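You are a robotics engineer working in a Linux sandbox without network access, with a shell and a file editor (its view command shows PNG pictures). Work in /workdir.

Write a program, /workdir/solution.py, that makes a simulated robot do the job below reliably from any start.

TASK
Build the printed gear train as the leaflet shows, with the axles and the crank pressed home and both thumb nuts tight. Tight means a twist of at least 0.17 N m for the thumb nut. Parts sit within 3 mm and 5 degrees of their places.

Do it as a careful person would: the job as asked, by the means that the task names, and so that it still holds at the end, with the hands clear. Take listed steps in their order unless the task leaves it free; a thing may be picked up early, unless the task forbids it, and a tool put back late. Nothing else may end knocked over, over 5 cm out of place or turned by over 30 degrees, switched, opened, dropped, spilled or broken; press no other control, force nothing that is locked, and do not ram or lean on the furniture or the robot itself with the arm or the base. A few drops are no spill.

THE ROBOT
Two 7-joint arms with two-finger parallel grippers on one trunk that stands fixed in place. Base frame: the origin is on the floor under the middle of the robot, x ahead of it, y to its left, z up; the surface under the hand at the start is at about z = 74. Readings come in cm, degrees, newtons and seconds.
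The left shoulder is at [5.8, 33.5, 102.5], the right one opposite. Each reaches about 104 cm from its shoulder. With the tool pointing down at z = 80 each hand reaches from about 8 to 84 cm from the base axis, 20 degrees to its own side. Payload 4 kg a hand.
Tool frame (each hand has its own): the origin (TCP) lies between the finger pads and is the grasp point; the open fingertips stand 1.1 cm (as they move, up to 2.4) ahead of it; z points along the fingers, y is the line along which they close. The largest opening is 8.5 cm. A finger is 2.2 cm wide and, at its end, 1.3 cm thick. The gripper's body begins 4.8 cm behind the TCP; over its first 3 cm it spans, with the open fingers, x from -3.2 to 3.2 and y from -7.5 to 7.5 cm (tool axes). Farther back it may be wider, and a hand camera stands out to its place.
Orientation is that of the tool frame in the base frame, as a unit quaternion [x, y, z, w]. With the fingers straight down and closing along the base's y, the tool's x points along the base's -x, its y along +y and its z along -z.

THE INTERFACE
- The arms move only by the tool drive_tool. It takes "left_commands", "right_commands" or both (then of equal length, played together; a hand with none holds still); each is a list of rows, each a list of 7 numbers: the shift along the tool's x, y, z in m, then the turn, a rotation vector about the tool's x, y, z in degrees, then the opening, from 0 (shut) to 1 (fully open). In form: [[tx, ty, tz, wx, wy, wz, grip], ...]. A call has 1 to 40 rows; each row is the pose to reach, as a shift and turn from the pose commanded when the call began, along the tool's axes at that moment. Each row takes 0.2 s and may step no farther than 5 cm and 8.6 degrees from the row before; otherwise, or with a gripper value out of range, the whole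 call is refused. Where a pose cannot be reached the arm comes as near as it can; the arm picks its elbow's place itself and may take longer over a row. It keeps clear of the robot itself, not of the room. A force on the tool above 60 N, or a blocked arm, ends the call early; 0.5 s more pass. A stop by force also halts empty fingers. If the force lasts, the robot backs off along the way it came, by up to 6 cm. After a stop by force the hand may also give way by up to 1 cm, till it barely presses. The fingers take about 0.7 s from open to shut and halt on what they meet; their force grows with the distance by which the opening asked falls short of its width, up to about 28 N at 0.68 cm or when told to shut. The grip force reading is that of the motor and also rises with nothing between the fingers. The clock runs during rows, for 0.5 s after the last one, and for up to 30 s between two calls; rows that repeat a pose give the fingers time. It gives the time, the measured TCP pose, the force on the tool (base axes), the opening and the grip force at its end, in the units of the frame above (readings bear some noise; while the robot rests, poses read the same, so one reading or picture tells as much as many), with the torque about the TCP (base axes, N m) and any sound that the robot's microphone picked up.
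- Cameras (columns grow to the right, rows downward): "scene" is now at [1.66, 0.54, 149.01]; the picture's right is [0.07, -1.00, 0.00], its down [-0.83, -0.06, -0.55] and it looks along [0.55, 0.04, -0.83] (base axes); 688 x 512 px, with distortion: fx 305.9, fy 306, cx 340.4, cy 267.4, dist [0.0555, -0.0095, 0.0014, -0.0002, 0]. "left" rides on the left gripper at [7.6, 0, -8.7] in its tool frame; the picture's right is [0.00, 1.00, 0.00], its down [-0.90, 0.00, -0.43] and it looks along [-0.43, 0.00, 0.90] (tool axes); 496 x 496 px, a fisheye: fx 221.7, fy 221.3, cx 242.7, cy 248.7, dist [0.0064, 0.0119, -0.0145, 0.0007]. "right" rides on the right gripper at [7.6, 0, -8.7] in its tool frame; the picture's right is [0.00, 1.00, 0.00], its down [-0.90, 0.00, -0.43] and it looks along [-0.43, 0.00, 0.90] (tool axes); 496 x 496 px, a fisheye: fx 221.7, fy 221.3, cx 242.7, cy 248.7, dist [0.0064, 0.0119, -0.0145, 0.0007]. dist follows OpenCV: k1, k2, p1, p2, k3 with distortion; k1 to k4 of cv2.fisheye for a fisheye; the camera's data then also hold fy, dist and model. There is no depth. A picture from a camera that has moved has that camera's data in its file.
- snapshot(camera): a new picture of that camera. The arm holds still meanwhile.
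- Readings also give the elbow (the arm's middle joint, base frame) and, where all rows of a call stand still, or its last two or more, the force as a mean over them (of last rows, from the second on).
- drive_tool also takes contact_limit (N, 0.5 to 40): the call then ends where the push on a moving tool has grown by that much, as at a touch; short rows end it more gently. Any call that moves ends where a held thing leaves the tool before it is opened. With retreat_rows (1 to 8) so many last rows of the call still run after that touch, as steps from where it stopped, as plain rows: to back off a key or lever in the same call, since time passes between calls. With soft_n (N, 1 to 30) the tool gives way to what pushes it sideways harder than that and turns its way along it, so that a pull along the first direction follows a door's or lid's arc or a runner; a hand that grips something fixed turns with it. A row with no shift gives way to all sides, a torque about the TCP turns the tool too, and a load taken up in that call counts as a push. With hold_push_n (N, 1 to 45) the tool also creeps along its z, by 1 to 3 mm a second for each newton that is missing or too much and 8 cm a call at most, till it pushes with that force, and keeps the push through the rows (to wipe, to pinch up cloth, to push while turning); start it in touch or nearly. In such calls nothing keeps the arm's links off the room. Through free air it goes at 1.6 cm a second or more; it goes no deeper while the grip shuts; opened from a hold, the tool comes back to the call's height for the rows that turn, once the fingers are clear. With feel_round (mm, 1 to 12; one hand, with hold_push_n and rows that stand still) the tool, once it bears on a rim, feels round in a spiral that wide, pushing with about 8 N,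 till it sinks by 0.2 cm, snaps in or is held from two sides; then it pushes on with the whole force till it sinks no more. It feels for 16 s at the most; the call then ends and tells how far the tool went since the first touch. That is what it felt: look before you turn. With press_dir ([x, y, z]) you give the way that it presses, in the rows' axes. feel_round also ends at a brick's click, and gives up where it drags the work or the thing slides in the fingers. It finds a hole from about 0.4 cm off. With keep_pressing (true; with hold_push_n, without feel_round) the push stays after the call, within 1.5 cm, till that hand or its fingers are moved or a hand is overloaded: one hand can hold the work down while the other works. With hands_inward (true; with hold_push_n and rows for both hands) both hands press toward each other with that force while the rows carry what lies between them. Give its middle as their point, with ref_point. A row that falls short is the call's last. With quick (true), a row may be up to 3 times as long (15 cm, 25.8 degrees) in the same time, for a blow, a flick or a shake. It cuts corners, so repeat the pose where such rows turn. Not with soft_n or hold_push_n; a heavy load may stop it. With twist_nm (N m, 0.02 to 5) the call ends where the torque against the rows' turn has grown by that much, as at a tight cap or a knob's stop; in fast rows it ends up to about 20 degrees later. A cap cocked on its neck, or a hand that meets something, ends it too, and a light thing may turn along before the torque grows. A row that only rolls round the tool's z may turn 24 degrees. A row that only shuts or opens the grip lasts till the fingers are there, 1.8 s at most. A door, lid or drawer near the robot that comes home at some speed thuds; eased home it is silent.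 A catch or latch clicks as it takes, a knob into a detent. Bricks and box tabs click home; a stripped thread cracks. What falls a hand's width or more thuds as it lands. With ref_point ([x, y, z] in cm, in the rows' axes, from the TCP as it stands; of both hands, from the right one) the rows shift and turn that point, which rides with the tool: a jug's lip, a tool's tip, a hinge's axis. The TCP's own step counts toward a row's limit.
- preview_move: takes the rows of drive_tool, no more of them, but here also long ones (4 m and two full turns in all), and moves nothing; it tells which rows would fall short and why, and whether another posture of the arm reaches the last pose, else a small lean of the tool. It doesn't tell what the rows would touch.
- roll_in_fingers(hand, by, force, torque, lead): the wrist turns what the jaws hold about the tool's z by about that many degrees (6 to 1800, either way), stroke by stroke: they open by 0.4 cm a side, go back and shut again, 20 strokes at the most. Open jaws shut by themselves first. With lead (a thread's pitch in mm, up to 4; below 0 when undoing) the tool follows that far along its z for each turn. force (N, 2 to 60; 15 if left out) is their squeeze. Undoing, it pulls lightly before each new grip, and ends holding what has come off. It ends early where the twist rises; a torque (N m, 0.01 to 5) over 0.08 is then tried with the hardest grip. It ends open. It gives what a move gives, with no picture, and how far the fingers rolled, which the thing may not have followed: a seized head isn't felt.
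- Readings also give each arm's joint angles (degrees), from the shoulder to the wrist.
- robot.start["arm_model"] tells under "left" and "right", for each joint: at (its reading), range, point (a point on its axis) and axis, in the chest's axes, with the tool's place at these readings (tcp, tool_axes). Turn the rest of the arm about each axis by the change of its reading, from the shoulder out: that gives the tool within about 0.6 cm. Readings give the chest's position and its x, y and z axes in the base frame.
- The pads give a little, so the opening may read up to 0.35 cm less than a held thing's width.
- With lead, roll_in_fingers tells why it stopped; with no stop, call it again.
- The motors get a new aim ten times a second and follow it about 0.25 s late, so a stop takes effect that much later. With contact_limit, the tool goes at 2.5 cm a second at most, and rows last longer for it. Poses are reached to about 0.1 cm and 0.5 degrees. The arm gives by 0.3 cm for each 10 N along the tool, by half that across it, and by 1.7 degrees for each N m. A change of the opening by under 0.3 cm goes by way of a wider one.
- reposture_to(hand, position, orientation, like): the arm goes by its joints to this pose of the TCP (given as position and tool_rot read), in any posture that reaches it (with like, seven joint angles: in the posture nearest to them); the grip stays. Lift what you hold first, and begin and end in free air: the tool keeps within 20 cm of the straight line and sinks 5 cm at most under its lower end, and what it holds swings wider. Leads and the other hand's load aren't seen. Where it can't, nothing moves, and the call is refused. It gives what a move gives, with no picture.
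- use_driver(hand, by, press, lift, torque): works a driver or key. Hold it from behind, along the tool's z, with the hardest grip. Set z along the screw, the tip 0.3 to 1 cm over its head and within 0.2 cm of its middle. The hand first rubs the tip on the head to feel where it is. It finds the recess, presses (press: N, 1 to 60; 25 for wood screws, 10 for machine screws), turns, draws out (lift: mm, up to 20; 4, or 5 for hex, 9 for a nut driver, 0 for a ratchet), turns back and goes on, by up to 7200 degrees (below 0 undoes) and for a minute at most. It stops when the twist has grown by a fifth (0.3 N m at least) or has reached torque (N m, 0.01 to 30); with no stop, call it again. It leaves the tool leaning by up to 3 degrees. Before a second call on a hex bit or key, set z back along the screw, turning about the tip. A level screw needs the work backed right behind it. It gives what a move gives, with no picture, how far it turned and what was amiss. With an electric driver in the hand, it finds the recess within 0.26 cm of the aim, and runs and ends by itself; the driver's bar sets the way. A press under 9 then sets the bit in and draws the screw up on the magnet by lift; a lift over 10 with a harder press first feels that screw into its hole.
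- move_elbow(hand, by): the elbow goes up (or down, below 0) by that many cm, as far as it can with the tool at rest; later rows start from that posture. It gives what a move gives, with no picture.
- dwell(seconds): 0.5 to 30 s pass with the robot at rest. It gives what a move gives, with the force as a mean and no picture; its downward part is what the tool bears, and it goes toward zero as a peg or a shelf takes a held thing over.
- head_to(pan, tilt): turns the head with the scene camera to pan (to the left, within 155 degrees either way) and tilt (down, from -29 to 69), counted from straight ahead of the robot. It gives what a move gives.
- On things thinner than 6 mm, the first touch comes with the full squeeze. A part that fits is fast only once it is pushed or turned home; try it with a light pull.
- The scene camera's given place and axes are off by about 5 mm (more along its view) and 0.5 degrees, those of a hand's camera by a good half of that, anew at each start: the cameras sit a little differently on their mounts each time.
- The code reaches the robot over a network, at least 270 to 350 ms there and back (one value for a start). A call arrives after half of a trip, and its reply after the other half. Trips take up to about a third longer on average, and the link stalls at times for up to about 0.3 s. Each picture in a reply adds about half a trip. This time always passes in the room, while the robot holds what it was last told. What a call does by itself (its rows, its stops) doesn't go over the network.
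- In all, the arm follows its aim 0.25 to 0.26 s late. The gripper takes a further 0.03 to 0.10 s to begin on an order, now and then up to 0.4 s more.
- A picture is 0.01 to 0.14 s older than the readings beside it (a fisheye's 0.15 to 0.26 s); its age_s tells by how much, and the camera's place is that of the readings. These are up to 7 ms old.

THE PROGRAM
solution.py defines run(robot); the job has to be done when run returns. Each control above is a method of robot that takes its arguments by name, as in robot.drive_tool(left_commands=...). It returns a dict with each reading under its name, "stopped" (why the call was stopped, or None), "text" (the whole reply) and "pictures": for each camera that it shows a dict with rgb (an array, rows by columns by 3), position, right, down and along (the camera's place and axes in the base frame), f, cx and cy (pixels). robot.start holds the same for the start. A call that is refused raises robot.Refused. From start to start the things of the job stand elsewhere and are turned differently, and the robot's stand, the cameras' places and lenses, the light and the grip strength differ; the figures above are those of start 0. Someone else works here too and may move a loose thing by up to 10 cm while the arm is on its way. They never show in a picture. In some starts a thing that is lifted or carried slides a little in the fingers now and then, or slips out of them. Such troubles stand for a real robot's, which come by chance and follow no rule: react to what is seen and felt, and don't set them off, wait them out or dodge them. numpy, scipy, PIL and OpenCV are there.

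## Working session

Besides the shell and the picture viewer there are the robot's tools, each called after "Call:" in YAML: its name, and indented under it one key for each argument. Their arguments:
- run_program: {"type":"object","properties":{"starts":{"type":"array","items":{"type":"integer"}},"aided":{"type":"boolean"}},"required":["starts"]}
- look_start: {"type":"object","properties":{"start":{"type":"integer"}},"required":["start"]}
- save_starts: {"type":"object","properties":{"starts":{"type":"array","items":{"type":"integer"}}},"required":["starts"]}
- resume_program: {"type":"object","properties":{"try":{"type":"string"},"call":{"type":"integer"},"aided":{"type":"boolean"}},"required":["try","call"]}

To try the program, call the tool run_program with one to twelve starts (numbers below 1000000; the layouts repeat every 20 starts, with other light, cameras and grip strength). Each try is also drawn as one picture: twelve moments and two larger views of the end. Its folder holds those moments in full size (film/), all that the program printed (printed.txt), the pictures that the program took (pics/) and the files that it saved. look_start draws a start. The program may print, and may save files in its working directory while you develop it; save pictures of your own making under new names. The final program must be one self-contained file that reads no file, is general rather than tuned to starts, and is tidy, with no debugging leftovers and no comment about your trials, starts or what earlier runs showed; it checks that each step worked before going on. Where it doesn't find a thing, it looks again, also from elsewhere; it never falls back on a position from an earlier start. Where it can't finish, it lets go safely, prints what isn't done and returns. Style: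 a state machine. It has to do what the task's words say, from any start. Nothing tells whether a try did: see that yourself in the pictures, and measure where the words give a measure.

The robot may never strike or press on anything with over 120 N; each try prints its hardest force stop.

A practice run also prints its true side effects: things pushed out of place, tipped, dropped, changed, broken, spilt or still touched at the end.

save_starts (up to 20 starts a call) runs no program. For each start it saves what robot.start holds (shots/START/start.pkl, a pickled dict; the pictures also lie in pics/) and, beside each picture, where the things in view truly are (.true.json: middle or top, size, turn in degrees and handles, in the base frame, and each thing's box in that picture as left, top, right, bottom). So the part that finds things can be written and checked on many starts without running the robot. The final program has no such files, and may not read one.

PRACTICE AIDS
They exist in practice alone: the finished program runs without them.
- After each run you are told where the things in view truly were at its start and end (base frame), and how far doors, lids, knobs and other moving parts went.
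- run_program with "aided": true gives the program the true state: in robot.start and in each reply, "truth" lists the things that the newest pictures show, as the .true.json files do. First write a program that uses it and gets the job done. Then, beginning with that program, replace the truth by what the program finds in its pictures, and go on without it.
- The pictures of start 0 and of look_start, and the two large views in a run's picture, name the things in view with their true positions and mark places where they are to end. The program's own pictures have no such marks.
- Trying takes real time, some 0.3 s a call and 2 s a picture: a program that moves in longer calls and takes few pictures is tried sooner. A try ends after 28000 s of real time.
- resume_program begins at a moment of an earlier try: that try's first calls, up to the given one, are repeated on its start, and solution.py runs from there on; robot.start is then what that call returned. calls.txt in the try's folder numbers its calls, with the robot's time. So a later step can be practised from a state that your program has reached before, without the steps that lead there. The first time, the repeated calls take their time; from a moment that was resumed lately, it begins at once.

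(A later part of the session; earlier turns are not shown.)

Call:
run_program:
  starts: [41,44,46,48,51,54,57,58,59,50,52,53]
  aided: true

```text
start 41: the program ran to its end; ended at 1139 s after 492 calls; force stops 0; side effects: hb leaflet was pushed out of place; gt base is still touched; picture: runs/016_start41/film.png
truly, at the start (base frame, cm): gear train base middle [35.3, 7.7, 77.9], turned -79.0 degrees; bridge pillar middle [54.9, -20.3, 75.9], turned 15.0 degrees; bridge pillar middle [32.2, -16.4, 75.9], turned -46.0 degrees; drive pinion middle [30.2, 32.9, 77.0], turned -113.0 degrees; double gear middle [32.2, -25.1, 74.9], turned 144.0 degrees; double gear middle [52.8, 41.1, 74.9], turned 177.0 degrees; gear spacer middle [44.7, -28.0, 74.4], turned 0.0 degrees; double gear middle [44.9, -20.1, 74.9], turned -96.0 degrees; gear spacer middle [36.2, 26.1, 74.9], turned -1.0 degrees; output gear middle [45.1, 30.5, 74.5], turned 108.0 degrees; gear spacer middle [68.4, -14.6, 75.3], turned -104.0 degrees; gear bridge middle [53.0, 5.8, 75.9], turned -94.0 degrees; steel axle middle [48.8, 19.1, 77.4], turned 86.0 degrees; steel axle middle [48.5, 15.5, 77.4], turned 86.0 degrees; steel axle middle [48.3, 11.9, 77.4], turned 86.0 degrees; steel axle middle [48.1, 8.3, 77.4], turned 86.0 degrees
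truly, at the end (base frame, cm): gear train base middle [35.3, 7.8, 77.9], turned -79.0 degrees; bridge pillar middle [54.9, -20.3, 75.9], turned 15.0 degrees; bridge pillar middle [32.2, -16.4, 75.9], turned -46.0 degrees; drive pinion middle [33.8, 15.1, 79.0], turned -162.0 degrees; double gear middle [34.6, 11.4, 76.9], turned 163.0 degrees; double gear middle [35.3, 7.8, 77.8], turned 178.0 degrees; double gear middle [36.1, 4.1, 79.5], turned -78.0 degrees; output gear middle [39.2, -1.3, 76.5], turned 146.0 degrees; gear bridge middle [53.0, 5.8, 75.9], turned -94.0 degrees; steel axle middle [35.3, 7.8, 77.9], turned 98.0 degrees; steel axle middle [36.1, 4.1, 77.9], turned 114.0 degrees; steel axle middle [36.8, 0.4, 77.9], turned 123.0 degrees; thumb nut middle [32.7, 42.1, 74.6], turned 135.0 degrees; thumb nut middle [60.7, -13.3, 74.6], turned -132.0 degrees; hand crank middle [53.5, -32.5, 75.9], turned -113.0 degrees; axle holder middle [50.1, 6.0, 74.7], turned -94.0 degrees
328s find_painted Setback: the purple spacer has moved.
448s enter Setback: the purple spacer does not go in.
474s enter Setback: the purple spacer does not go in.
764s offer Setback: a part slipped out of the left hand.
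850s pick Setback: the fingers met something beside the output gear.
948s pick Setback: the fingers met something beside the output gear.
1054s pick Setback: the fingers met something beside the output gear.
1138s pick Setback: the fingers met something beside the output gear.
Not done: output gear, pillar 1, pillar 2, bridge, thumb nut 1, thumb nut 2, crank

start 44: the program ran to its end; ended at 1520 s after 517 calls; force stops 0; side effects: none; picture: runs/016_start44/film.png
truly, at the start (base frame, cm): gear train base middle [36.6, 18.9, 77.9], turned -83.0 degrees; bridge pillar middle [54.1, -10.4, 74.8], turned -178.0 degrees; bridge pillar middle [56.3, -20.5, 75.9], turned -111.0 degrees; drive pinion middle [51.2, 36.8, 77.0], turned -48.0 degrees; double gear middle [35.4, -11.0, 74.9], turned -142.0 degrees; double gear middle [52.8, 44.5, 74.9], turned -141.0 degrees; gear spacer middle [29.9, -0.3, 74.4], turned 4.0 degrees; double gear middle [45.7, -20.7, 74.9], turned -91.0 degrees; gear spacer middle [60.9, 26.0, 74.9], turned 66.0 degrees; output gear middle [34.9, 41.2, 74.5], turned -24.0 degrees; gear spacer middle [37.9, -2.6, 75.3], turned -167.0 degrees; gear bridge middle [54.5, 8.7, 75.9], turned -90.0 degrees; steel axle middle [49.3, 21.7, 77.4], turned 90.0 degrees; steel axle middle [49.3, 18.1, 77.4], turned 90.0 degrees; steel axle middle [49.4, 14.5, 77.4], turned 90.0 degrees; steel axle middle [49.4, 10.9, 77.4], turned 90.0 degrees
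truly, at the end (base frame, cm): gear train base middle [36.6, 18.8, 77.9], turned -83.0 degrees; bridge pillar middle [35.2, 30.7, 77.9], turned -130.0 degrees; bridge pillar middle [38.0, 6.9, 77.9], turned -104.0 degrees; drive pinion middle [35.7, 26.3, 79.0], turned -38.0 degrees; double gear middle [36.1, 22.6, 76.9], turned -105.0 degrees; double gear middle [36.6, 18.9, 77.8], turned -146.0 degrees; double gear middle [37.0, 15.1, 78.7], turned -68.0 degrees; output gear middle [37.4, 11.4, 79.2], turned -20.0 degrees; gear bridge middle [36.5, 18.8, 80.2], turned -83.0 degrees; thumb nut middle [35.2, 30.8, 81.2], turned 162.0 degrees; thumb nut middle [38.0, 6.9, 81.2], turned -144.0 degrees; hand crank middle [50.0, -12.1, 75.9], turned 177.0 degrees; gear leaflet middle [75.0, 11.4, 87.3], turned -95.0 degrees; linear bearing middle [57.0, -42.1, 75.5], turned -90.0 degrees; linear bearing middle [57.0, -49.7, 75.5], turned -90.0 degrees; bed carriage middle [39.5, -39.2, 75.1], turned -90.0 degrees
498s find_painted Setback: the blue gear has moved.
889s lay_bridge Setback: the bridge does not go down over the axles.
1359s check Setback: the base is not where it was.
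1402s survey Setback: the base is not where it was.
1438s survey Setback: the base is not where it was.
1475s survey Setback: the base is not where it was.
1519s survey Setback: the base is not where it was.
Not done: thumb nut 2, crank

start 46: the program ran to its end; ended at 927 s after 378 calls; force stops 0; side effects: gt pillar1 is still touched; picture: runs/016_start46/film.png
truly, at the start (base frame, cm): gear train base middle [53.5, -11.9, 77.9], turned -96.0 degrees; bridge pillar middle [45.2, -14.0, 75.9], turned 72.0 degrees; bridge pillar middle [75.3, -4.4, 75.9], turned -130.0 degrees; drive pinion middle [43.3, -8.2, 77.0], turned 107.0 degrees; double gear middle [45.8, -34.3, 74.9], turned 162.0 degrees; double gear middle [47.7, 20.9, 74.9], turned 29.0 degrees; gear spacer middle [61.1, -35.7, 74.4], turned -61.0 degrees; double gear middle [48.9, -42.6, 74.9], turned 73.0 degrees; gear spacer middle [58.9, 6.2, 74.9], turned 124.0 degrees; output gear middle [63.3, 25.6, 74.5], turned -87.0 degrees; gear spacer middle [41.5, -46.8, 75.3], turned 157.0 degrees; gear bridge middle [69.8, -7.9, 75.9], turned -92.0 degrees; steel axle middle [65.0, 5.2, 77.4], turned 88.0 degrees; steel axle middle [64.9, 1.6, 77.4], turned 88.0 degrees; steel axle middle [64.8, -2.0, 77.4], turned 88.0 degrees; steel axle middle [64.7, -5.6, 77.4], turned 88.0 degrees
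truly, at the end (base frame, cm): gear train base middle [53.4, -11.8, 77.9], turned -97.0 degrees; bridge pillar middle [45.2, -14.0, 75.9], turned 72.0 degrees; bridge pillar middle [75.7, 12.8, 85.0], turned 143.0 degrees; drive pinion middle [54.3, -4.5, 79.0], turned 75.0 degrees; double gear middle [53.9, -8.1, 76.9], turned 178.0 degrees; double gear middle [53.4, -11.8, 77.8], turned 18.0 degrees; double gear middle [53.0, -15.6, 78.7], turned 80.0 degrees; output gear middle [52.6, -19.1, 80.0], turned -95.0 degrees; gear spacer middle [52.5, -19.2, 77.4], turned 165.0 degrees; gear bridge middle [69.7, -7.9, 75.9], turned -91.0 degrees; steel axle middle [53.8, -8.1, 77.9], turned 67.0 degrees; steel axle middle [53.4, -11.8, 77.9], turned 82.0 degrees; steel axle middle [53.0, -15.6, 77.9], turned 65.0 degrees; steel axle middle [52.6, -19.2, 78.1], turned 79.0 degrees; thumb nut middle [67.1, 18.7, 74.6], turned -78.0 degrees; thumb nut middle [72.3, -30.7, 74.6], turned -27.0 degrees
301s find_painted Setback: the blue spacer has moved.
784s set_down Setback: a part slipped out of the right hand.
884s set_down Setback: there is no free place for the pillar 1.
898s offer Setback: the left hand cannot reach its goal.
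899s set_down Setback: there is no free place for the pillar 1.
906s offer Setback: the left hand cannot reach its goal.
908s offer Setback: the left hand cannot reach its goal.
909s set_down Setback: there is no free place for the pillar 1.
916s offer Setback: the left hand cannot reach its goal.
918s offer Setback: the left hand cannot reach its goal.
919s set_down Setback: there is no free place for the pillar 1.
926s offer Setback: the left hand cannot reach its goal.
Not done: pillar 1, pillar 2, bridge, thumb nut 1, thumb nut 2, crank

start 48: the program ran to its end; ended at 1591 s after 513 calls; force stops 0; side effects: none; picture: runs/016_start48/film.png
truly, at the start (base frame, cm): gear train base middle [46.1, -3.7, 77.9], turned -91.0 degrees; bridge pillar middle [69.5, 8.2, 75.9], turned -13.0 degrees; bridge pillar middle [36.5, 3.9, 75.9], turned 89.0 degrees; drive pinion middle [59.7, 19.8, 77.0], turned 31.0 degrees; double gear middle [62.9, -28.7, 74.9], turned -6.0 degrees; double gear middle [49.2, 18.8, 74.9], turned -146.0 degrees; gear spacer middle [70.2, -4.0, 74.4], turned -47.0 degrees; double gear middle [47.2, -32.9, 74.9], turned 28.0 degrees; gear spacer middle [72.2, 15.2, 74.9], turned -84.0 degrees; output gear middle [55.2, 27.6, 74.5], turned -179.0 degrees; gear spacer middle [43.6, -22.0, 75.3], turned 2.0 degrees; gear bridge middle [63.9, -7.0, 75.9], turned -90.0 degrees; steel axle middle [58.8, 6.0, 77.4], turned 90.0 degrees; steel axle middle [58.8, 2.4, 77.4], turned 90.0 degrees; steel axle middle [58.8, -1.2, 77.4], turned 90.0 degrees; steel axle middle [58.8, -4.8, 77.4], turned 90.0 degrees
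truly, at the end (base frame, cm): gear train base middle [45.8, -3.7, 77.9], turned -92.0 degrees; bridge pillar middle [46.3, 8.2, 77.9], turned -15.0 degrees; bridge pillar middle [45.3, -15.7, 77.9], turned 72.0 degrees; drive pinion middle [46.1, 3.8, 79.0], turned 33.0 degrees; double gear middle [45.9, 0.0, 76.9], turned 24.0 degrees; double gear middle [45.8, -3.7, 77.8], turned -150.0 degrees; double gear middle [45.6, -7.5, 78.7], turned 46.0 degrees; gear spacer middle [45.6, -7.4, 76.9], turned -52.0 degrees; output gear middle [45.5, -11.3, 79.2], turned 179.0 degrees; gear spacer middle [45.5, -11.2, 77.3], turned 10.0 degrees; gear bridge middle [45.7, -3.7, 80.2], turned -92.0 degrees; thumb nut middle [46.2, 8.3, 81.2], turned -48.0 degrees; thumb nut middle [45.3, -15.7, 81.2], turned -125.0 degrees; hand crank middle [54.1, 2.8, 75.7], turned -120.0 degrees; linear bearing middle [67.0, -57.1, 75.5], turned -90.0 degrees; linear bearing middle [67.0, -64.7, 75.5], turned -90.0 degrees
423s choose Setback: the yellow gear is nowhere to be seen.
479s choose Setback: the yellow gear is nowhere to be seen.
584s find_painted Setback: the yellow gear has moved.
972s lay_bridge Setback: the bridge does not go down over the axles.
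1466s check Setback: the base is not where it was.
1529s find_painted Setback: what was taken for the thumb nut 2 is something else.
1590s find_painted Setback: what was taken for the thumb nut 2 is something else.
Not done: thumb nut 2, crank

start 51: the program ran to its end; ended at 911 s after 420 calls; force stops 0; side effects: gt pillar0 is still touched; picture: runs/016_start51/film.png
truly, at the start (base frame, cm): gear train base middle [36.0, -7.0, 77.9], turned -90.0 degrees; bridge pillar middle [46.5, -27.2, 75.9], turned 84.0 degrees; bridge pillar middle [43.0, -25.0, 75.9], turned -111.0 degrees; drive pinion middle [59.3, 16.5, 77.0], turned -161.0 degrees; double gear middle [33.9, -27.5, 74.9], turned 104.0 degrees; double gear middle [33.0, 15.6, 74.9], turned -61.0 degrees; gear spacer middle [54.3, -39.9, 74.4], turned 47.0 degrees; double gear middle [30.2, -36.1, 74.9], turned -170.0 degrees; gear spacer middle [28.9, 4.1, 74.9], turned -111.0 degrees; output gear middle [39.8, 28.1, 74.5], turned -2.0 degrees; gear spacer middle [43.3, -14.2, 75.3], turned -146.0 degrees; gear bridge middle [53.9, -7.0, 75.9], turned -90.0 degrees; steel axle middle [48.8, 6.0, 77.4], turned 90.0 degrees; steel axle middle [48.8, 2.4, 77.4], turned 90.0 degrees; steel axle middle [48.8, -1.2, 77.4], turned 90.0 degrees; steel axle middle [48.8, -4.8, 77.4], turned 90.0 degrees
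truly, at the end (base frame, cm): gear train base middle [35.9, -7.9, 77.9], turned -92.0 degrees; bridge pillar middle [55.4, -59.9, 85.1], turned -80.0 degrees; bridge pillar middle [43.0, -25.0, 75.9], turned -111.0 degrees; drive pinion middle [36.1, -0.4, 79.0], turned -150.0 degrees; double gear middle [36.0, -4.1, 76.9], turned 99.0 degrees; double gear middle [35.9, -7.9, 77.8], turned -45.0 degrees; gear spacer middle [35.9, -7.9, 76.4], turned 60.0 degrees; double gear middle [35.8, -11.6, 78.7], turned -113.0 degrees; gear spacer middle [35.8, -11.6, 76.9], turned 157.0 degrees; output gear middle [36.0, -60.0, 74.9], turned -171.0 degrees; gear spacer middle [35.7, -15.3, 77.4], turned 135.0 degrees; gear bridge middle [53.9, -7.0, 75.9], turned -90.0 degrees; steel axle middle [36.0, -4.0, 77.9], turned 75.0 degrees; steel axle middle [35.9, -7.9, 77.9], turned 74.0 degrees; steel axle middle [35.8, -11.6, 77.9], turned 73.0 degrees; steel axle middle [35.7, -15.3, 77.9], turned 88.0 degrees
482s set_down Setback: a part slipped out of the right hand.
633s offer Setback: a part slipped out of the left hand.
804s offer Setback: the base is not where it was.
807s offer Setback: the base is not where it was.
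810s offer Setback: the base is not where it was.
838s offer Setback: the base is not where it was.
841s offer Setback: the base is not where it was.
844s offer Setback: the base is not where it was.
873s offer Setback: the base is not where it was.
876s offer Setback: the base is not where it was.
879s offer Setback: the base is not where it was.
907s offer Setback: the base is not where it was.
910s offer Setback: the base is not where it was.
Not done: pillar 1, pillar 2, bridge, thumb nut 1, thumb nut 2, crank

start 54: the program ran to its end; ended at 1218 s after 486 calls; force stops 0; side effects: st leaflet was pushed out of place; picture: runs/016_start54/film.png
truly, at the start (base frame, cm): gear train base middle [46.6, -0.7, 77.9], turned -89.0 degrees; bridge pillar middle [62.6, -16.8, 75.9], turned 170.0 degrees; bridge pillar middle [61.7, -21.0, 75.9], turned 103.0 degrees; drive pinion middle [45.2, 42.0, 77.0], turned -57.0 degrees; double gear middle [40.4, -21.9, 74.9], turned -122.0 degrees; double gear middle [48.6, 24.5, 74.9], turned 6.0 degrees; gear spacer middle [72.1, -12.7, 74.4], turned 67.0 degrees; double gear middle [53.6, -28.1, 74.9], turned -128.0 degrees; gear spacer middle [42.8, 24.8, 74.9], turned 178.0 degrees; output gear middle [60.1, 28.0, 74.5], turned -69.0 degrees; gear spacer middle [57.0, -18.5, 75.3], turned 37.0 degrees; gear bridge middle [63.9, 3.0, 75.9], turned -90.0 degrees; steel axle middle [58.8, 16.0, 77.4], turned 90.0 degrees; steel axle middle [58.8, 12.4, 77.4], turned 90.0 degrees; steel axle middle [58.8, 8.8, 77.4], turned 90.0 degrees; steel axle middle [58.8, 5.2, 77.4], turned 90.0 degrees
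truly, at the end (base frame, cm): gear train base middle [46.5, -0.7, 77.9], turned -88.0 degrees; bridge pillar middle [46.2, 11.3, 77.9], turned 172.0 degrees; bridge pillar middle [46.8, -12.7, 77.9], turned 104.0 degrees; drive pinion middle [46.3, 6.8, 79.0], turned -40.0 degrees; double gear middle [46.4, 3.1, 76.9], turned -132.0 degrees; double gear middle [46.5, -0.7, 77.8], turned 7.0 degrees; double gear middle [46.6, -4.4, 78.7], turned -120.0 degrees; output gear middle [46.7, -8.2, 79.2], turned -71.0 degrees; gear spacer middle [46.7, -8.2, 77.3], turned 38.0 degrees; gear bridge middle [46.4, -0.6, 80.2], turned -88.0 degrees; steel axle middle [46.6, -4.4, 77.9], turned 92.0 degrees; steel axle middle [46.7, -8.2, 77.9], turned 77.0 degrees; thumb nut middle [46.1, 11.3, 81.2], turned 105.0 degrees; thumb nut middle [38.3, -11.7, 74.6], turned -33.0 degrees; hand crank middle [55.9, -6.7, 76.4], turned -147.0 degrees; filter housing middle [52.5, 54.9, 75.9], turned -90.0 degrees
131s enter Setback: the axle 1 does not go in.
152s enter Setback: the axle 1 does not go in.
179s enter Setback: the axle 1 does not go in.
980s check Setback: the base is not where it was.
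1023s find_painted Setback: the thumb nut 1 is not where it was.
1081s find_painted Setback: what was taken for the thumb nut 1 is something else.
1126s find_painted Setback: the thumb nut 1 is not where it was.
1160s survey Setback: the base is not where it was.
1217s find_painted Setback: what was taken for the thumb nut 1 is something else.
Not done: thumb nut 1, thumb nut 2, crank

start 57: the program ran to its end; ended at 1321 s after 513 calls; force stops 0; side effects: hb leaflet was pushed out of place; gt nut0 is still touched; picture: runs/016_start57/film.png
truly, at the start (base frame, cm): gear train base middle [29.8, -2.4, 77.9], turned 74.0 degrees; bridge pillar middle [37.9, -19.5, 74.8], turned -92.0 degrees; bridge pillar middle [55.5, -18.6, 75.9], turned 155.0 degrees; drive pinion middle [37.3, 19.1, 77.0], turned -90.0 degrees; double gear middle [27.3, -33.2, 74.9], turned -54.0 degrees; double gear middle [50.0, 31.6, 74.9], turned 7.0 degrees; gear spacer middle [55.6, 1.5, 74.4], turned -42.0 degrees; double gear middle [44.9, -31.7, 74.9], turned 156.0 degrees; gear spacer middle [23.3, 14.5, 74.9], turned 105.0 degrees; output gear middle [33.8, 30.8, 74.5], turned 54.0 degrees; gear spacer middle [22.3, -19.8, 75.3], turned -96.0 degrees; gear bridge middle [48.4, -7.1, 75.9], turned -93.0 degrees; steel axle middle [43.9, 6.1, 77.4], turned 87.0 degrees; steel axle middle [43.7, 2.5, 77.4], turned 87.0 degrees; steel axle middle [43.6, -1.1, 77.4], turned 87.0 degrees; steel axle middle [43.4, -4.7, 77.4], turned 87.0 degrees
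truly, at the end (base frame, cm): gear train base middle [29.8, -2.4, 77.9], turned 74.0 degrees; bridge pillar middle [33.2, 9.1, 77.9], turned 139.0 degrees; drive pinion middle [27.7, -9.6, 79.0], turned -126.0 degrees; double gear middle [28.8, -6.0, 76.9], turned 11.0 degrees; double gear middle [29.8, -2.4, 77.8], turned -22.0 degrees; double gear middle [30.9, 1.2, 78.7], turned 159.0 degrees; gear spacer middle [30.9, 1.2, 76.9], turned 62.0 degrees; output gear middle [31.9, 4.9, 79.2], turned 32.0 degrees; gear spacer middle [31.9, 4.9, 77.3], turned -82.0 degrees; gear bridge middle [29.8, -2.4, 80.2], turned 74.0 degrees; steel axle middle [29.8, -2.4, 77.9], turned 87.0 degrees; thumb nut middle [67.2, 22.9, 83.8], turned -91.0 degrees; thumb nut middle [26.5, -13.9, 81.4], turned 89.0 degrees; hand crank middle [55.9, -28.9, 75.9], turned 53.0 degrees; gear leaflet middle [76.3, 4.4, 87.3], turned -97.0 degrees; linear bearing middle [52.0, -52.1, 75.5], turned -90.0 degrees
1037s screw Setback: the thumb nut 1 does not run down: the grip shut on nothing.
1100s find_painted Setback: the thumb nut 1 is not where it was.
1144s survey Setback: the base is not where it was.
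1160s survey Setback: the base is not in view.
1246s offer Setback: the base is not where it was.
1250s offer Setback: the base is not where it was.
1279s offer Setback: the base is not where it was.
1283s offer Setback: the base is not where it was.
1286s offer Setback: the base is not where it was.
1317s offer Setback: the base is not where it was.
1320s offer Setback: the base is not where it was.
Not done: thumb nut 1, thumb nut 2, crank

start 58: the program ran to its end; ended at 803 s after 292 calls; force stops 0; side effects: none; picture: runs/016_start58/film.png
truly, at the start (base frame, cm): gear train base middle [46.6, 0.2, 77.9], turned -99.0 degrees; bridge pillar middle [39.1, -27.3, 75.9], turned -40.0 degrees; bridge pillar middle [72.7, -3.2, 75.9], turned -91.0 degrees; drive pinion middle [42.7, 21.1, 77.0], turned -69.0 degrees; double gear middle [46.7, -25.2, 74.9], turned -77.0 degrees; double gear middle [57.5, 33.7, 74.9], turned 117.0 degrees; gear spacer middle [68.6, -20.7, 74.4], turned -126.0 degrees; double gear middle [54.9, -31.1, 74.9], turned -160.0 degrees; gear spacer middle [52.1, 19.3, 74.9], turned 12.0 degrees; output gear middle [61.2, 21.5, 74.5], turned 126.0 degrees; gear spacer middle [62.4, -22.2, 75.3], turned -31.0 degrees; gear bridge middle [63.9, -2.0, 75.9], turned -90.0 degrees; steel axle middle [58.8, 11.0, 77.4], turned 90.0 degrees; steel axle middle [58.8, 7.4, 77.4], turned 90.0 degrees; steel axle middle [58.8, 3.8, 77.4], turned 90.0 degrees; steel axle middle [58.8, 0.2, 77.4], turned 90.0 degrees
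truly, at the end (base frame, cm): gear train base middle [40.2, -0.7, 78.1], turned -90.0 degrees; bridge pillar middle [39.1, -27.3, 75.9], turned -40.0 degrees; bridge pillar middle [72.7, -3.2, 75.9], turned -91.0 degrees; drive pinion middle [42.7, 21.1, 77.0], turned -69.0 degrees; double gear middle [46.7, -25.2, 74.9], turned -77.0 degrees; double gear middle [57.5, 33.7, 74.9], turned 117.0 degrees; gear spacer middle [68.6, -20.7, 74.4], turned -126.0 degrees; double gear middle [54.9, -31.1, 74.9], turned -160.0 degrees; gear spacer middle [52.1, 19.3, 74.9], turned 12.0 degrees; output gear middle [61.2, 21.5, 74.5], turned 126.0 degrees; gear spacer middle [62.4, -22.2, 75.3], turned -31.0 degrees; gear bridge middle [49.5, -4.1, 75.4], turned -92.0 degrees; steel axle middle [40.2, 6.8, 78.0], turned 90.0 degrees; steel axle middle [40.2, 3.1, 78.0], turned 90.0 degrees; steel axle middle [45.0, 1.1, 74.9], turned 179.0 degrees; steel axle middle [47.4, -1.5, 77.4], turned 77.0 degrees
207s enter Setback: the axle 3 does not go in.
234s enter Setback: the axle 3 does not go in.
287s find_axle Setback: axle 4 is not where it was.
380s pick Setback: the fingers met something beside the axle 4.
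481s pick Setback: the fingers met something beside the axle 4.
591s pick Setback: the fingers did not close on the axle 4.
690s pick Setback: the fingers did not close on the axle 4.
803s pick Setback: the fingers did not close on the axle 4.
Not done: axle 4, axle 5, green spacer, blue spacer, purple spacer, pinion, yellow gear, green gear, blue gear, output gear, pillar 1, pillar 2, bridge, thumb nut 1, thumb nut 2, crank

start 59: the program ran to its end; ended at 1527 s after 514 calls; force stops 0; side effects: none; picture: runs/016_start59/film.png
truly, at the start (base frame, cm): gear train base middle [52.7, -1.4, 77.9], turned -78.0 degrees; bridge pillar middle [63.3, -32.0, 75.9], turned -170.0 degrees; bridge pillar middle [65.2, -16.7, 74.8], turned 178.0 degrees; drive pinion middle [73.6, 25.8, 77.0], turned 154.0 degrees; double gear middle [51.7, -21.7, 74.9], turned -90.0 degrees; double gear middle [45.6, 19.1, 74.9], turned 106.0 degrees; gear spacer middle [59.0, -20.5, 74.4], turned 177.0 degrees; double gear middle [64.9, -26.1, 74.9], turned -15.0 degrees; gear spacer middle [53.1, 31.5, 74.9], turned -109.0 degrees; output gear middle [55.7, 20.5, 74.5], turned -102.0 degrees; gear spacer middle [67.8, -33.3, 75.3], turned -137.0 degrees; gear bridge middle [71.3, 2.5, 75.9], turned -95.0 degrees; steel axle middle [67.4, 15.9, 77.4], turned 85.0 degrees; steel axle middle [67.1, 12.3, 77.4], turned 85.0 degrees; steel axle middle [66.7, 8.7, 77.4], turned 85.0 degrees; steel axle middle [66.4, 5.2, 77.4], turned 85.0 degrees
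truly, at the end (base frame, cm): gear train base middle [52.6, -1.4, 77.9], turned -78.0 degrees; bridge pillar middle [55.1, -13.1, 77.9], turned -151.0 degrees; bridge pillar middle [50.1, 10.4, 77.9], turned -130.0 degrees; drive pinion middle [51.1, 5.9, 79.0], turned 165.0 degrees; double gear middle [51.8, 2.3, 76.9], turned -75.0 degrees; double gear middle [52.6, -1.4, 77.8], turned 119.0 degrees; double gear middle [53.4, -5.1, 78.7], turned 6.0 degrees; output gear middle [54.2, -8.7, 79.2], turned -85.0 degrees; gear bridge middle [52.6, -1.4, 80.2], turned -78.0 degrees; steel axle middle [51.8, 2.3, 77.9], turned 96.0 degrees; steel axle middle [52.6, -1.4, 77.9], turned 96.0 degrees; steel axle middle [53.4, -5.1, 77.9], turned 96.0 degrees; steel axle middle [54.2, -8.7, 77.9], turned 104.0 degrees; thumb nut middle [50.1, 10.3, 81.2], turned -9.0 degrees; thumb nut middle [55.1, -13.1, 81.2], turned -92.0 degrees; hand crank middle [41.8, -4.5, 75.9], turned -138.0 degrees
252s find_painted Setback: the green spacer has moved.
1293s check Setback: the base is not where it was.
1354s find_painted Setback: what was taken for the thumb nut 2 is something else.
1396s survey Setback: the base is not where it was.
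1457s pick Setback: the fingers did not close on the thumb nut 2.
1526s find_painted Setback: what was taken for the thumb nut 2 is something else.
Not done: thumb nut 2, crank

start 50: the program ran to its end; ended at 1340 s after 432 calls; force stops 0; side effects: none; picture: runs/016_start50/film.png
truly, at the start (base frame, cm): gear train base middle [30.1, 4.3, 77.9], turned -95.0 degrees; bridge pillar middle [29.0, -17.6, 75.9], turned 24.0 degrees; bridge pillar middle [38.2, 5.6, 75.9], turned -171.0 degrees; drive pinion middle [30.7, 22.6, 77.0], turned 156.0 degrees; double gear middle [47.0, -27.0, 74.9], turned 95.0 degrees; double gear middle [26.4, 30.1, 74.9], turned -12.0 degrees; gear spacer middle [26.1, -21.7, 74.4], turned 78.0 degrees; double gear middle [33.6, -27.6, 74.9], turned -46.0 degrees; gear spacer middle [56.3, 5.9, 74.9], turned -65.0 degrees; output gear middle [37.7, 30.5, 74.5], turned -74.0 degrees; gear spacer middle [34.2, -13.8, 75.3], turned -76.0 degrees; gear bridge middle [50.3, 4.0, 75.9], turned -94.0 degrees; steel axle middle [46.2, 17.4, 77.4], turned 86.0 degrees; steel axle middle [45.9, 13.8, 77.4], turned 86.0 degrees; steel axle middle [45.7, 10.2, 77.4], turned 86.0 degrees; steel axle middle [45.4, 6.6, 77.4], turned 86.0 degrees
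truly, at the end (base frame, cm): gear train base middle [30.0, 4.3, 77.9], turned -95.0 degrees; bridge pillar middle [28.9, -7.7, 77.9], turned 4.0 degrees; bridge pillar middle [31.1, 16.2, 77.9], turned -161.0 degrees; drive pinion middle [30.7, 11.7, 79.0], turned 160.0 degrees; double gear middle [30.4, 8.0, 76.9], turned 81.0 degrees; double gear middle [30.0, 4.3, 77.8], turned -111.0 degrees; double gear middle [29.7, 0.5, 78.7], turned -51.0 degrees; output gear middle [29.4, -3.2, 79.2], turned -81.0 degrees; gear bridge middle [30.0, 4.3, 80.2], turned -96.0 degrees; steel axle middle [30.4, 8.0, 77.9], turned 86.0 degrees; steel axle middle [30.0, 4.3, 77.9], turned 99.0 degrees; steel axle middle [29.7, 0.5, 77.9], turned 100.0 degrees; steel axle middle [29.3, -3.2, 77.9], turned 96.0 degrees; thumb nut middle [31.1, 16.2, 81.2], turned -107.0 degrees; thumb nut middle [28.9, -7.7, 81.2], turned -34.0 degrees; hand crank middle [39.8, -0.1, 75.9], turned 0.0 degrees
808s lay_bridge Setback: the bridge does not go down over the axles.
1323s check Setback: the base is not where it was.
1328s survey Setback: row 1 steps farther than a row can; nothing moved.
1331s survey Setback: the rows must be a list of 1 to 40 entries.
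1333s survey Setback: the rows must be a list of 1 to 40 entries.
1336s survey Setback: the rows must be a list of 1 to 40 entries.
1339s survey Setback: the rows must be a list of 1 to 40 entries.
Not done: thumb nut 2, crank

start 52: the program ran to its end; ended at 1533 s after 514 calls; force stops 0; side effects: st leaflet was pushed out of place; picture: runs/016_start52/film.png
truly, at the start (base frame, cm): gear train base middle [42.2, -6.1, 77.9], turned -85.0 degrees; bridge pillar middle [63.9, 7.5, 75.9], turned 158.0 degrees; bridge pillar middle [59.5, -24.4, 75.9], turned -149.0 degrees; drive pinion middle [67.2, 2.9, 77.0], turned -100.0 degrees; double gear middle [34.5, -30.8, 74.9], turned 29.0 degrees; double gear middle [36.9, 26.2, 74.9], turned 163.0 degrees; gear spacer middle [33.6, -39.5, 74.4], turned 65.0 degrees; double gear middle [52.1, -28.0, 74.9], turned 67.0 degrees; gear spacer middle [34.7, 14.1, 74.9], turned -150.0 degrees; output gear middle [52.3, 28.9, 74.5], turned 139.0 degrees; gear spacer middle [60.1, -33.7, 75.3], turned 122.0 degrees; gear bridge middle [57.6, -4.0, 75.9], turned -88.0 degrees; steel axle middle [52.1, 8.8, 77.4], turned 92.0 degrees; steel axle middle [52.2, 5.2, 77.4], turned 92.0 degrees; steel axle middle [52.3, 1.6, 77.4], turned 92.0 degrees; steel axle middle [52.4, -2.0, 77.4], turned 92.0 degrees
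truly, at the end (base frame, cm): gear train base middle [42.2, -6.1, 77.9], turned -85.0 degrees; bridge pillar middle [41.0, 5.8, 77.9], turned 163.0 degrees; bridge pillar middle [43.3, -18.1, 77.9], turned -145.0 degrees; drive pinion middle [41.5, 1.3, 79.0], turned -103.0 degrees; double gear middle [41.8, -2.4, 76.9], turned 34.0 degrees; double gear middle [42.2, -6.1, 77.8], turned 163.0 degrees; double gear middle [42.6, -9.8, 78.7], turned 80.0 degrees; output gear middle [42.9, -13.6, 79.2], turned 155.0 degrees; gear bridge middle [42.2, -6.1, 80.2], turned -85.0 degrees; thumb nut middle [41.0, 5.8, 81.2], turned -88.0 degrees; thumb nut middle [43.3, -18.1, 81.2], turned 57.0 degrees; hand crank middle [32.1, -2.8, 75.9], turned -94.0 degrees; linear bearing middle [62.0, -72.3, 75.5], turned -90.0 degrees; linear bearing middle [62.0, -64.7, 75.5], turned -90.0 degrees; bearing rest middle [62.0, -67.5, 74.9], turned -90.0 degrees; linear bearing middle [62.0, -57.1, 75.5], turned -90.0 degrees
334s enter Setback: the blue spacer does not go in.
614s enter Setback: the blue gear does not go in.
831s lay_bridge Setback: the bridge does not go down over the axles.
1326s check Setback: the base is not where it was.
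1372s find_painted Setback: the thumb nut 2 is not where it was.
1419s find_painted Setback: the thumb nut 2 is not where it was.
1454s survey Setback: the base is not where it was.
1487s survey Setback: the base is not where it was.
1532s find_painted Setback: the thumb nut 2 is not where it was.
Not done: thumb nut 2, crank

start 53: the program ran to its end; ended at 642 s after 263 calls; force stops 0; side effects: none; picture: runs/016_start53/film.png
truly, at the start (base frame, cm): gear train base middle [43.5, 2.9, 77.9], turned -97.0 degrees; bridge pillar middle [57.8, -28.0, 75.9], turned 132.0 degrees; bridge pillar middle [31.9, -13.9, 75.9], turned -150.0 degrees; drive pinion middle [47.4, 37.5, 77.0], turned -33.0 degrees; double gear middle [60.4, -20.5, 74.9], turned -61.0 degrees; double gear middle [38.8, 27.4, 74.9], turned 36.0 degrees; gear spacer middle [33.5, -7.6, 74.4], turned -102.0 degrees; double gear middle [42.9, -23.8, 74.9], turned -79.0 degrees; gear spacer middle [49.1, 42.6, 74.9], turned 50.0 degrees; output gear middle [32.5, 5.9, 74.5], turned 6.0 degrees; gear spacer middle [49.0, -18.4, 75.3], turned -116.0 degrees; gear bridge middle [58.9, 3.0, 75.9], turned -90.0 degrees; steel axle middle [53.8, 16.0, 77.4], turned 90.0 degrees; steel axle middle [53.8, 12.4, 77.4], turned 90.0 degrees; steel axle middle [53.8, 8.8, 77.4], turned 90.0 degrees; steel axle middle [53.8, 5.2, 77.4], turned 90.0 degrees
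truly, at the end (base frame, cm): gear train base middle [43.5, 2.9, 77.9], turned -97.0 degrees; bridge pillar middle [57.8, -28.0, 75.9], turned 132.0 degrees; bridge pillar middle [31.9, -13.9, 75.9], turned -150.0 degrees; drive pinion middle [47.4, 37.5, 77.0], turned -33.0 degrees; double gear middle [60.4, -20.5, 74.9], turned -61.0 degrees; double gear middle [38.8, 27.4, 74.9], turned 36.0 degrees; gear spacer middle [32.9, -0.9, 74.4], turned -101.0 degrees; double gear middle [42.9, -23.8, 74.9], turned -79.0 degrees; gear spacer middle [49.1, 42.6, 74.9], turned 50.0 degrees; output gear middle [32.5, 5.9, 74.5], turned 6.0 degrees; gear spacer middle [49.0, -18.4, 75.3], turned -116.0 degrees; gear bridge middle [58.9, 3.0, 75.9], turned -90.0 degrees; steel axle middle [44.4, 10.3, 77.9], turned 83.0 degrees; steel axle middle [43.9, 6.6, 77.9], turned 83.0 degrees; steel axle middle [43.5, 2.9, 77.9], turned 84.0 degrees; steel axle middle [43.1, -0.8, 77.9], turned 98.0 degrees
260s find_painted Setback: the green spacer has moved.
318s choose Setback: the green spacer is nowhere to be seen.
400s choose Setback: the green spacer is nowhere to be seen.
480s choose Setback: the green spacer is nowhere to be seen.
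563s choose Setback: the green spacer is nowhere to be seen.
642s choose Setback: the green spacer is nowhere to be seen.
Not done: green spacer, blue spacer, purple spacer, pinion, yellow gear, green gear, blue gear, output gear, pillar 1, pillar 2, bridge, thumb nut 1, thumb nut 2, crank
```

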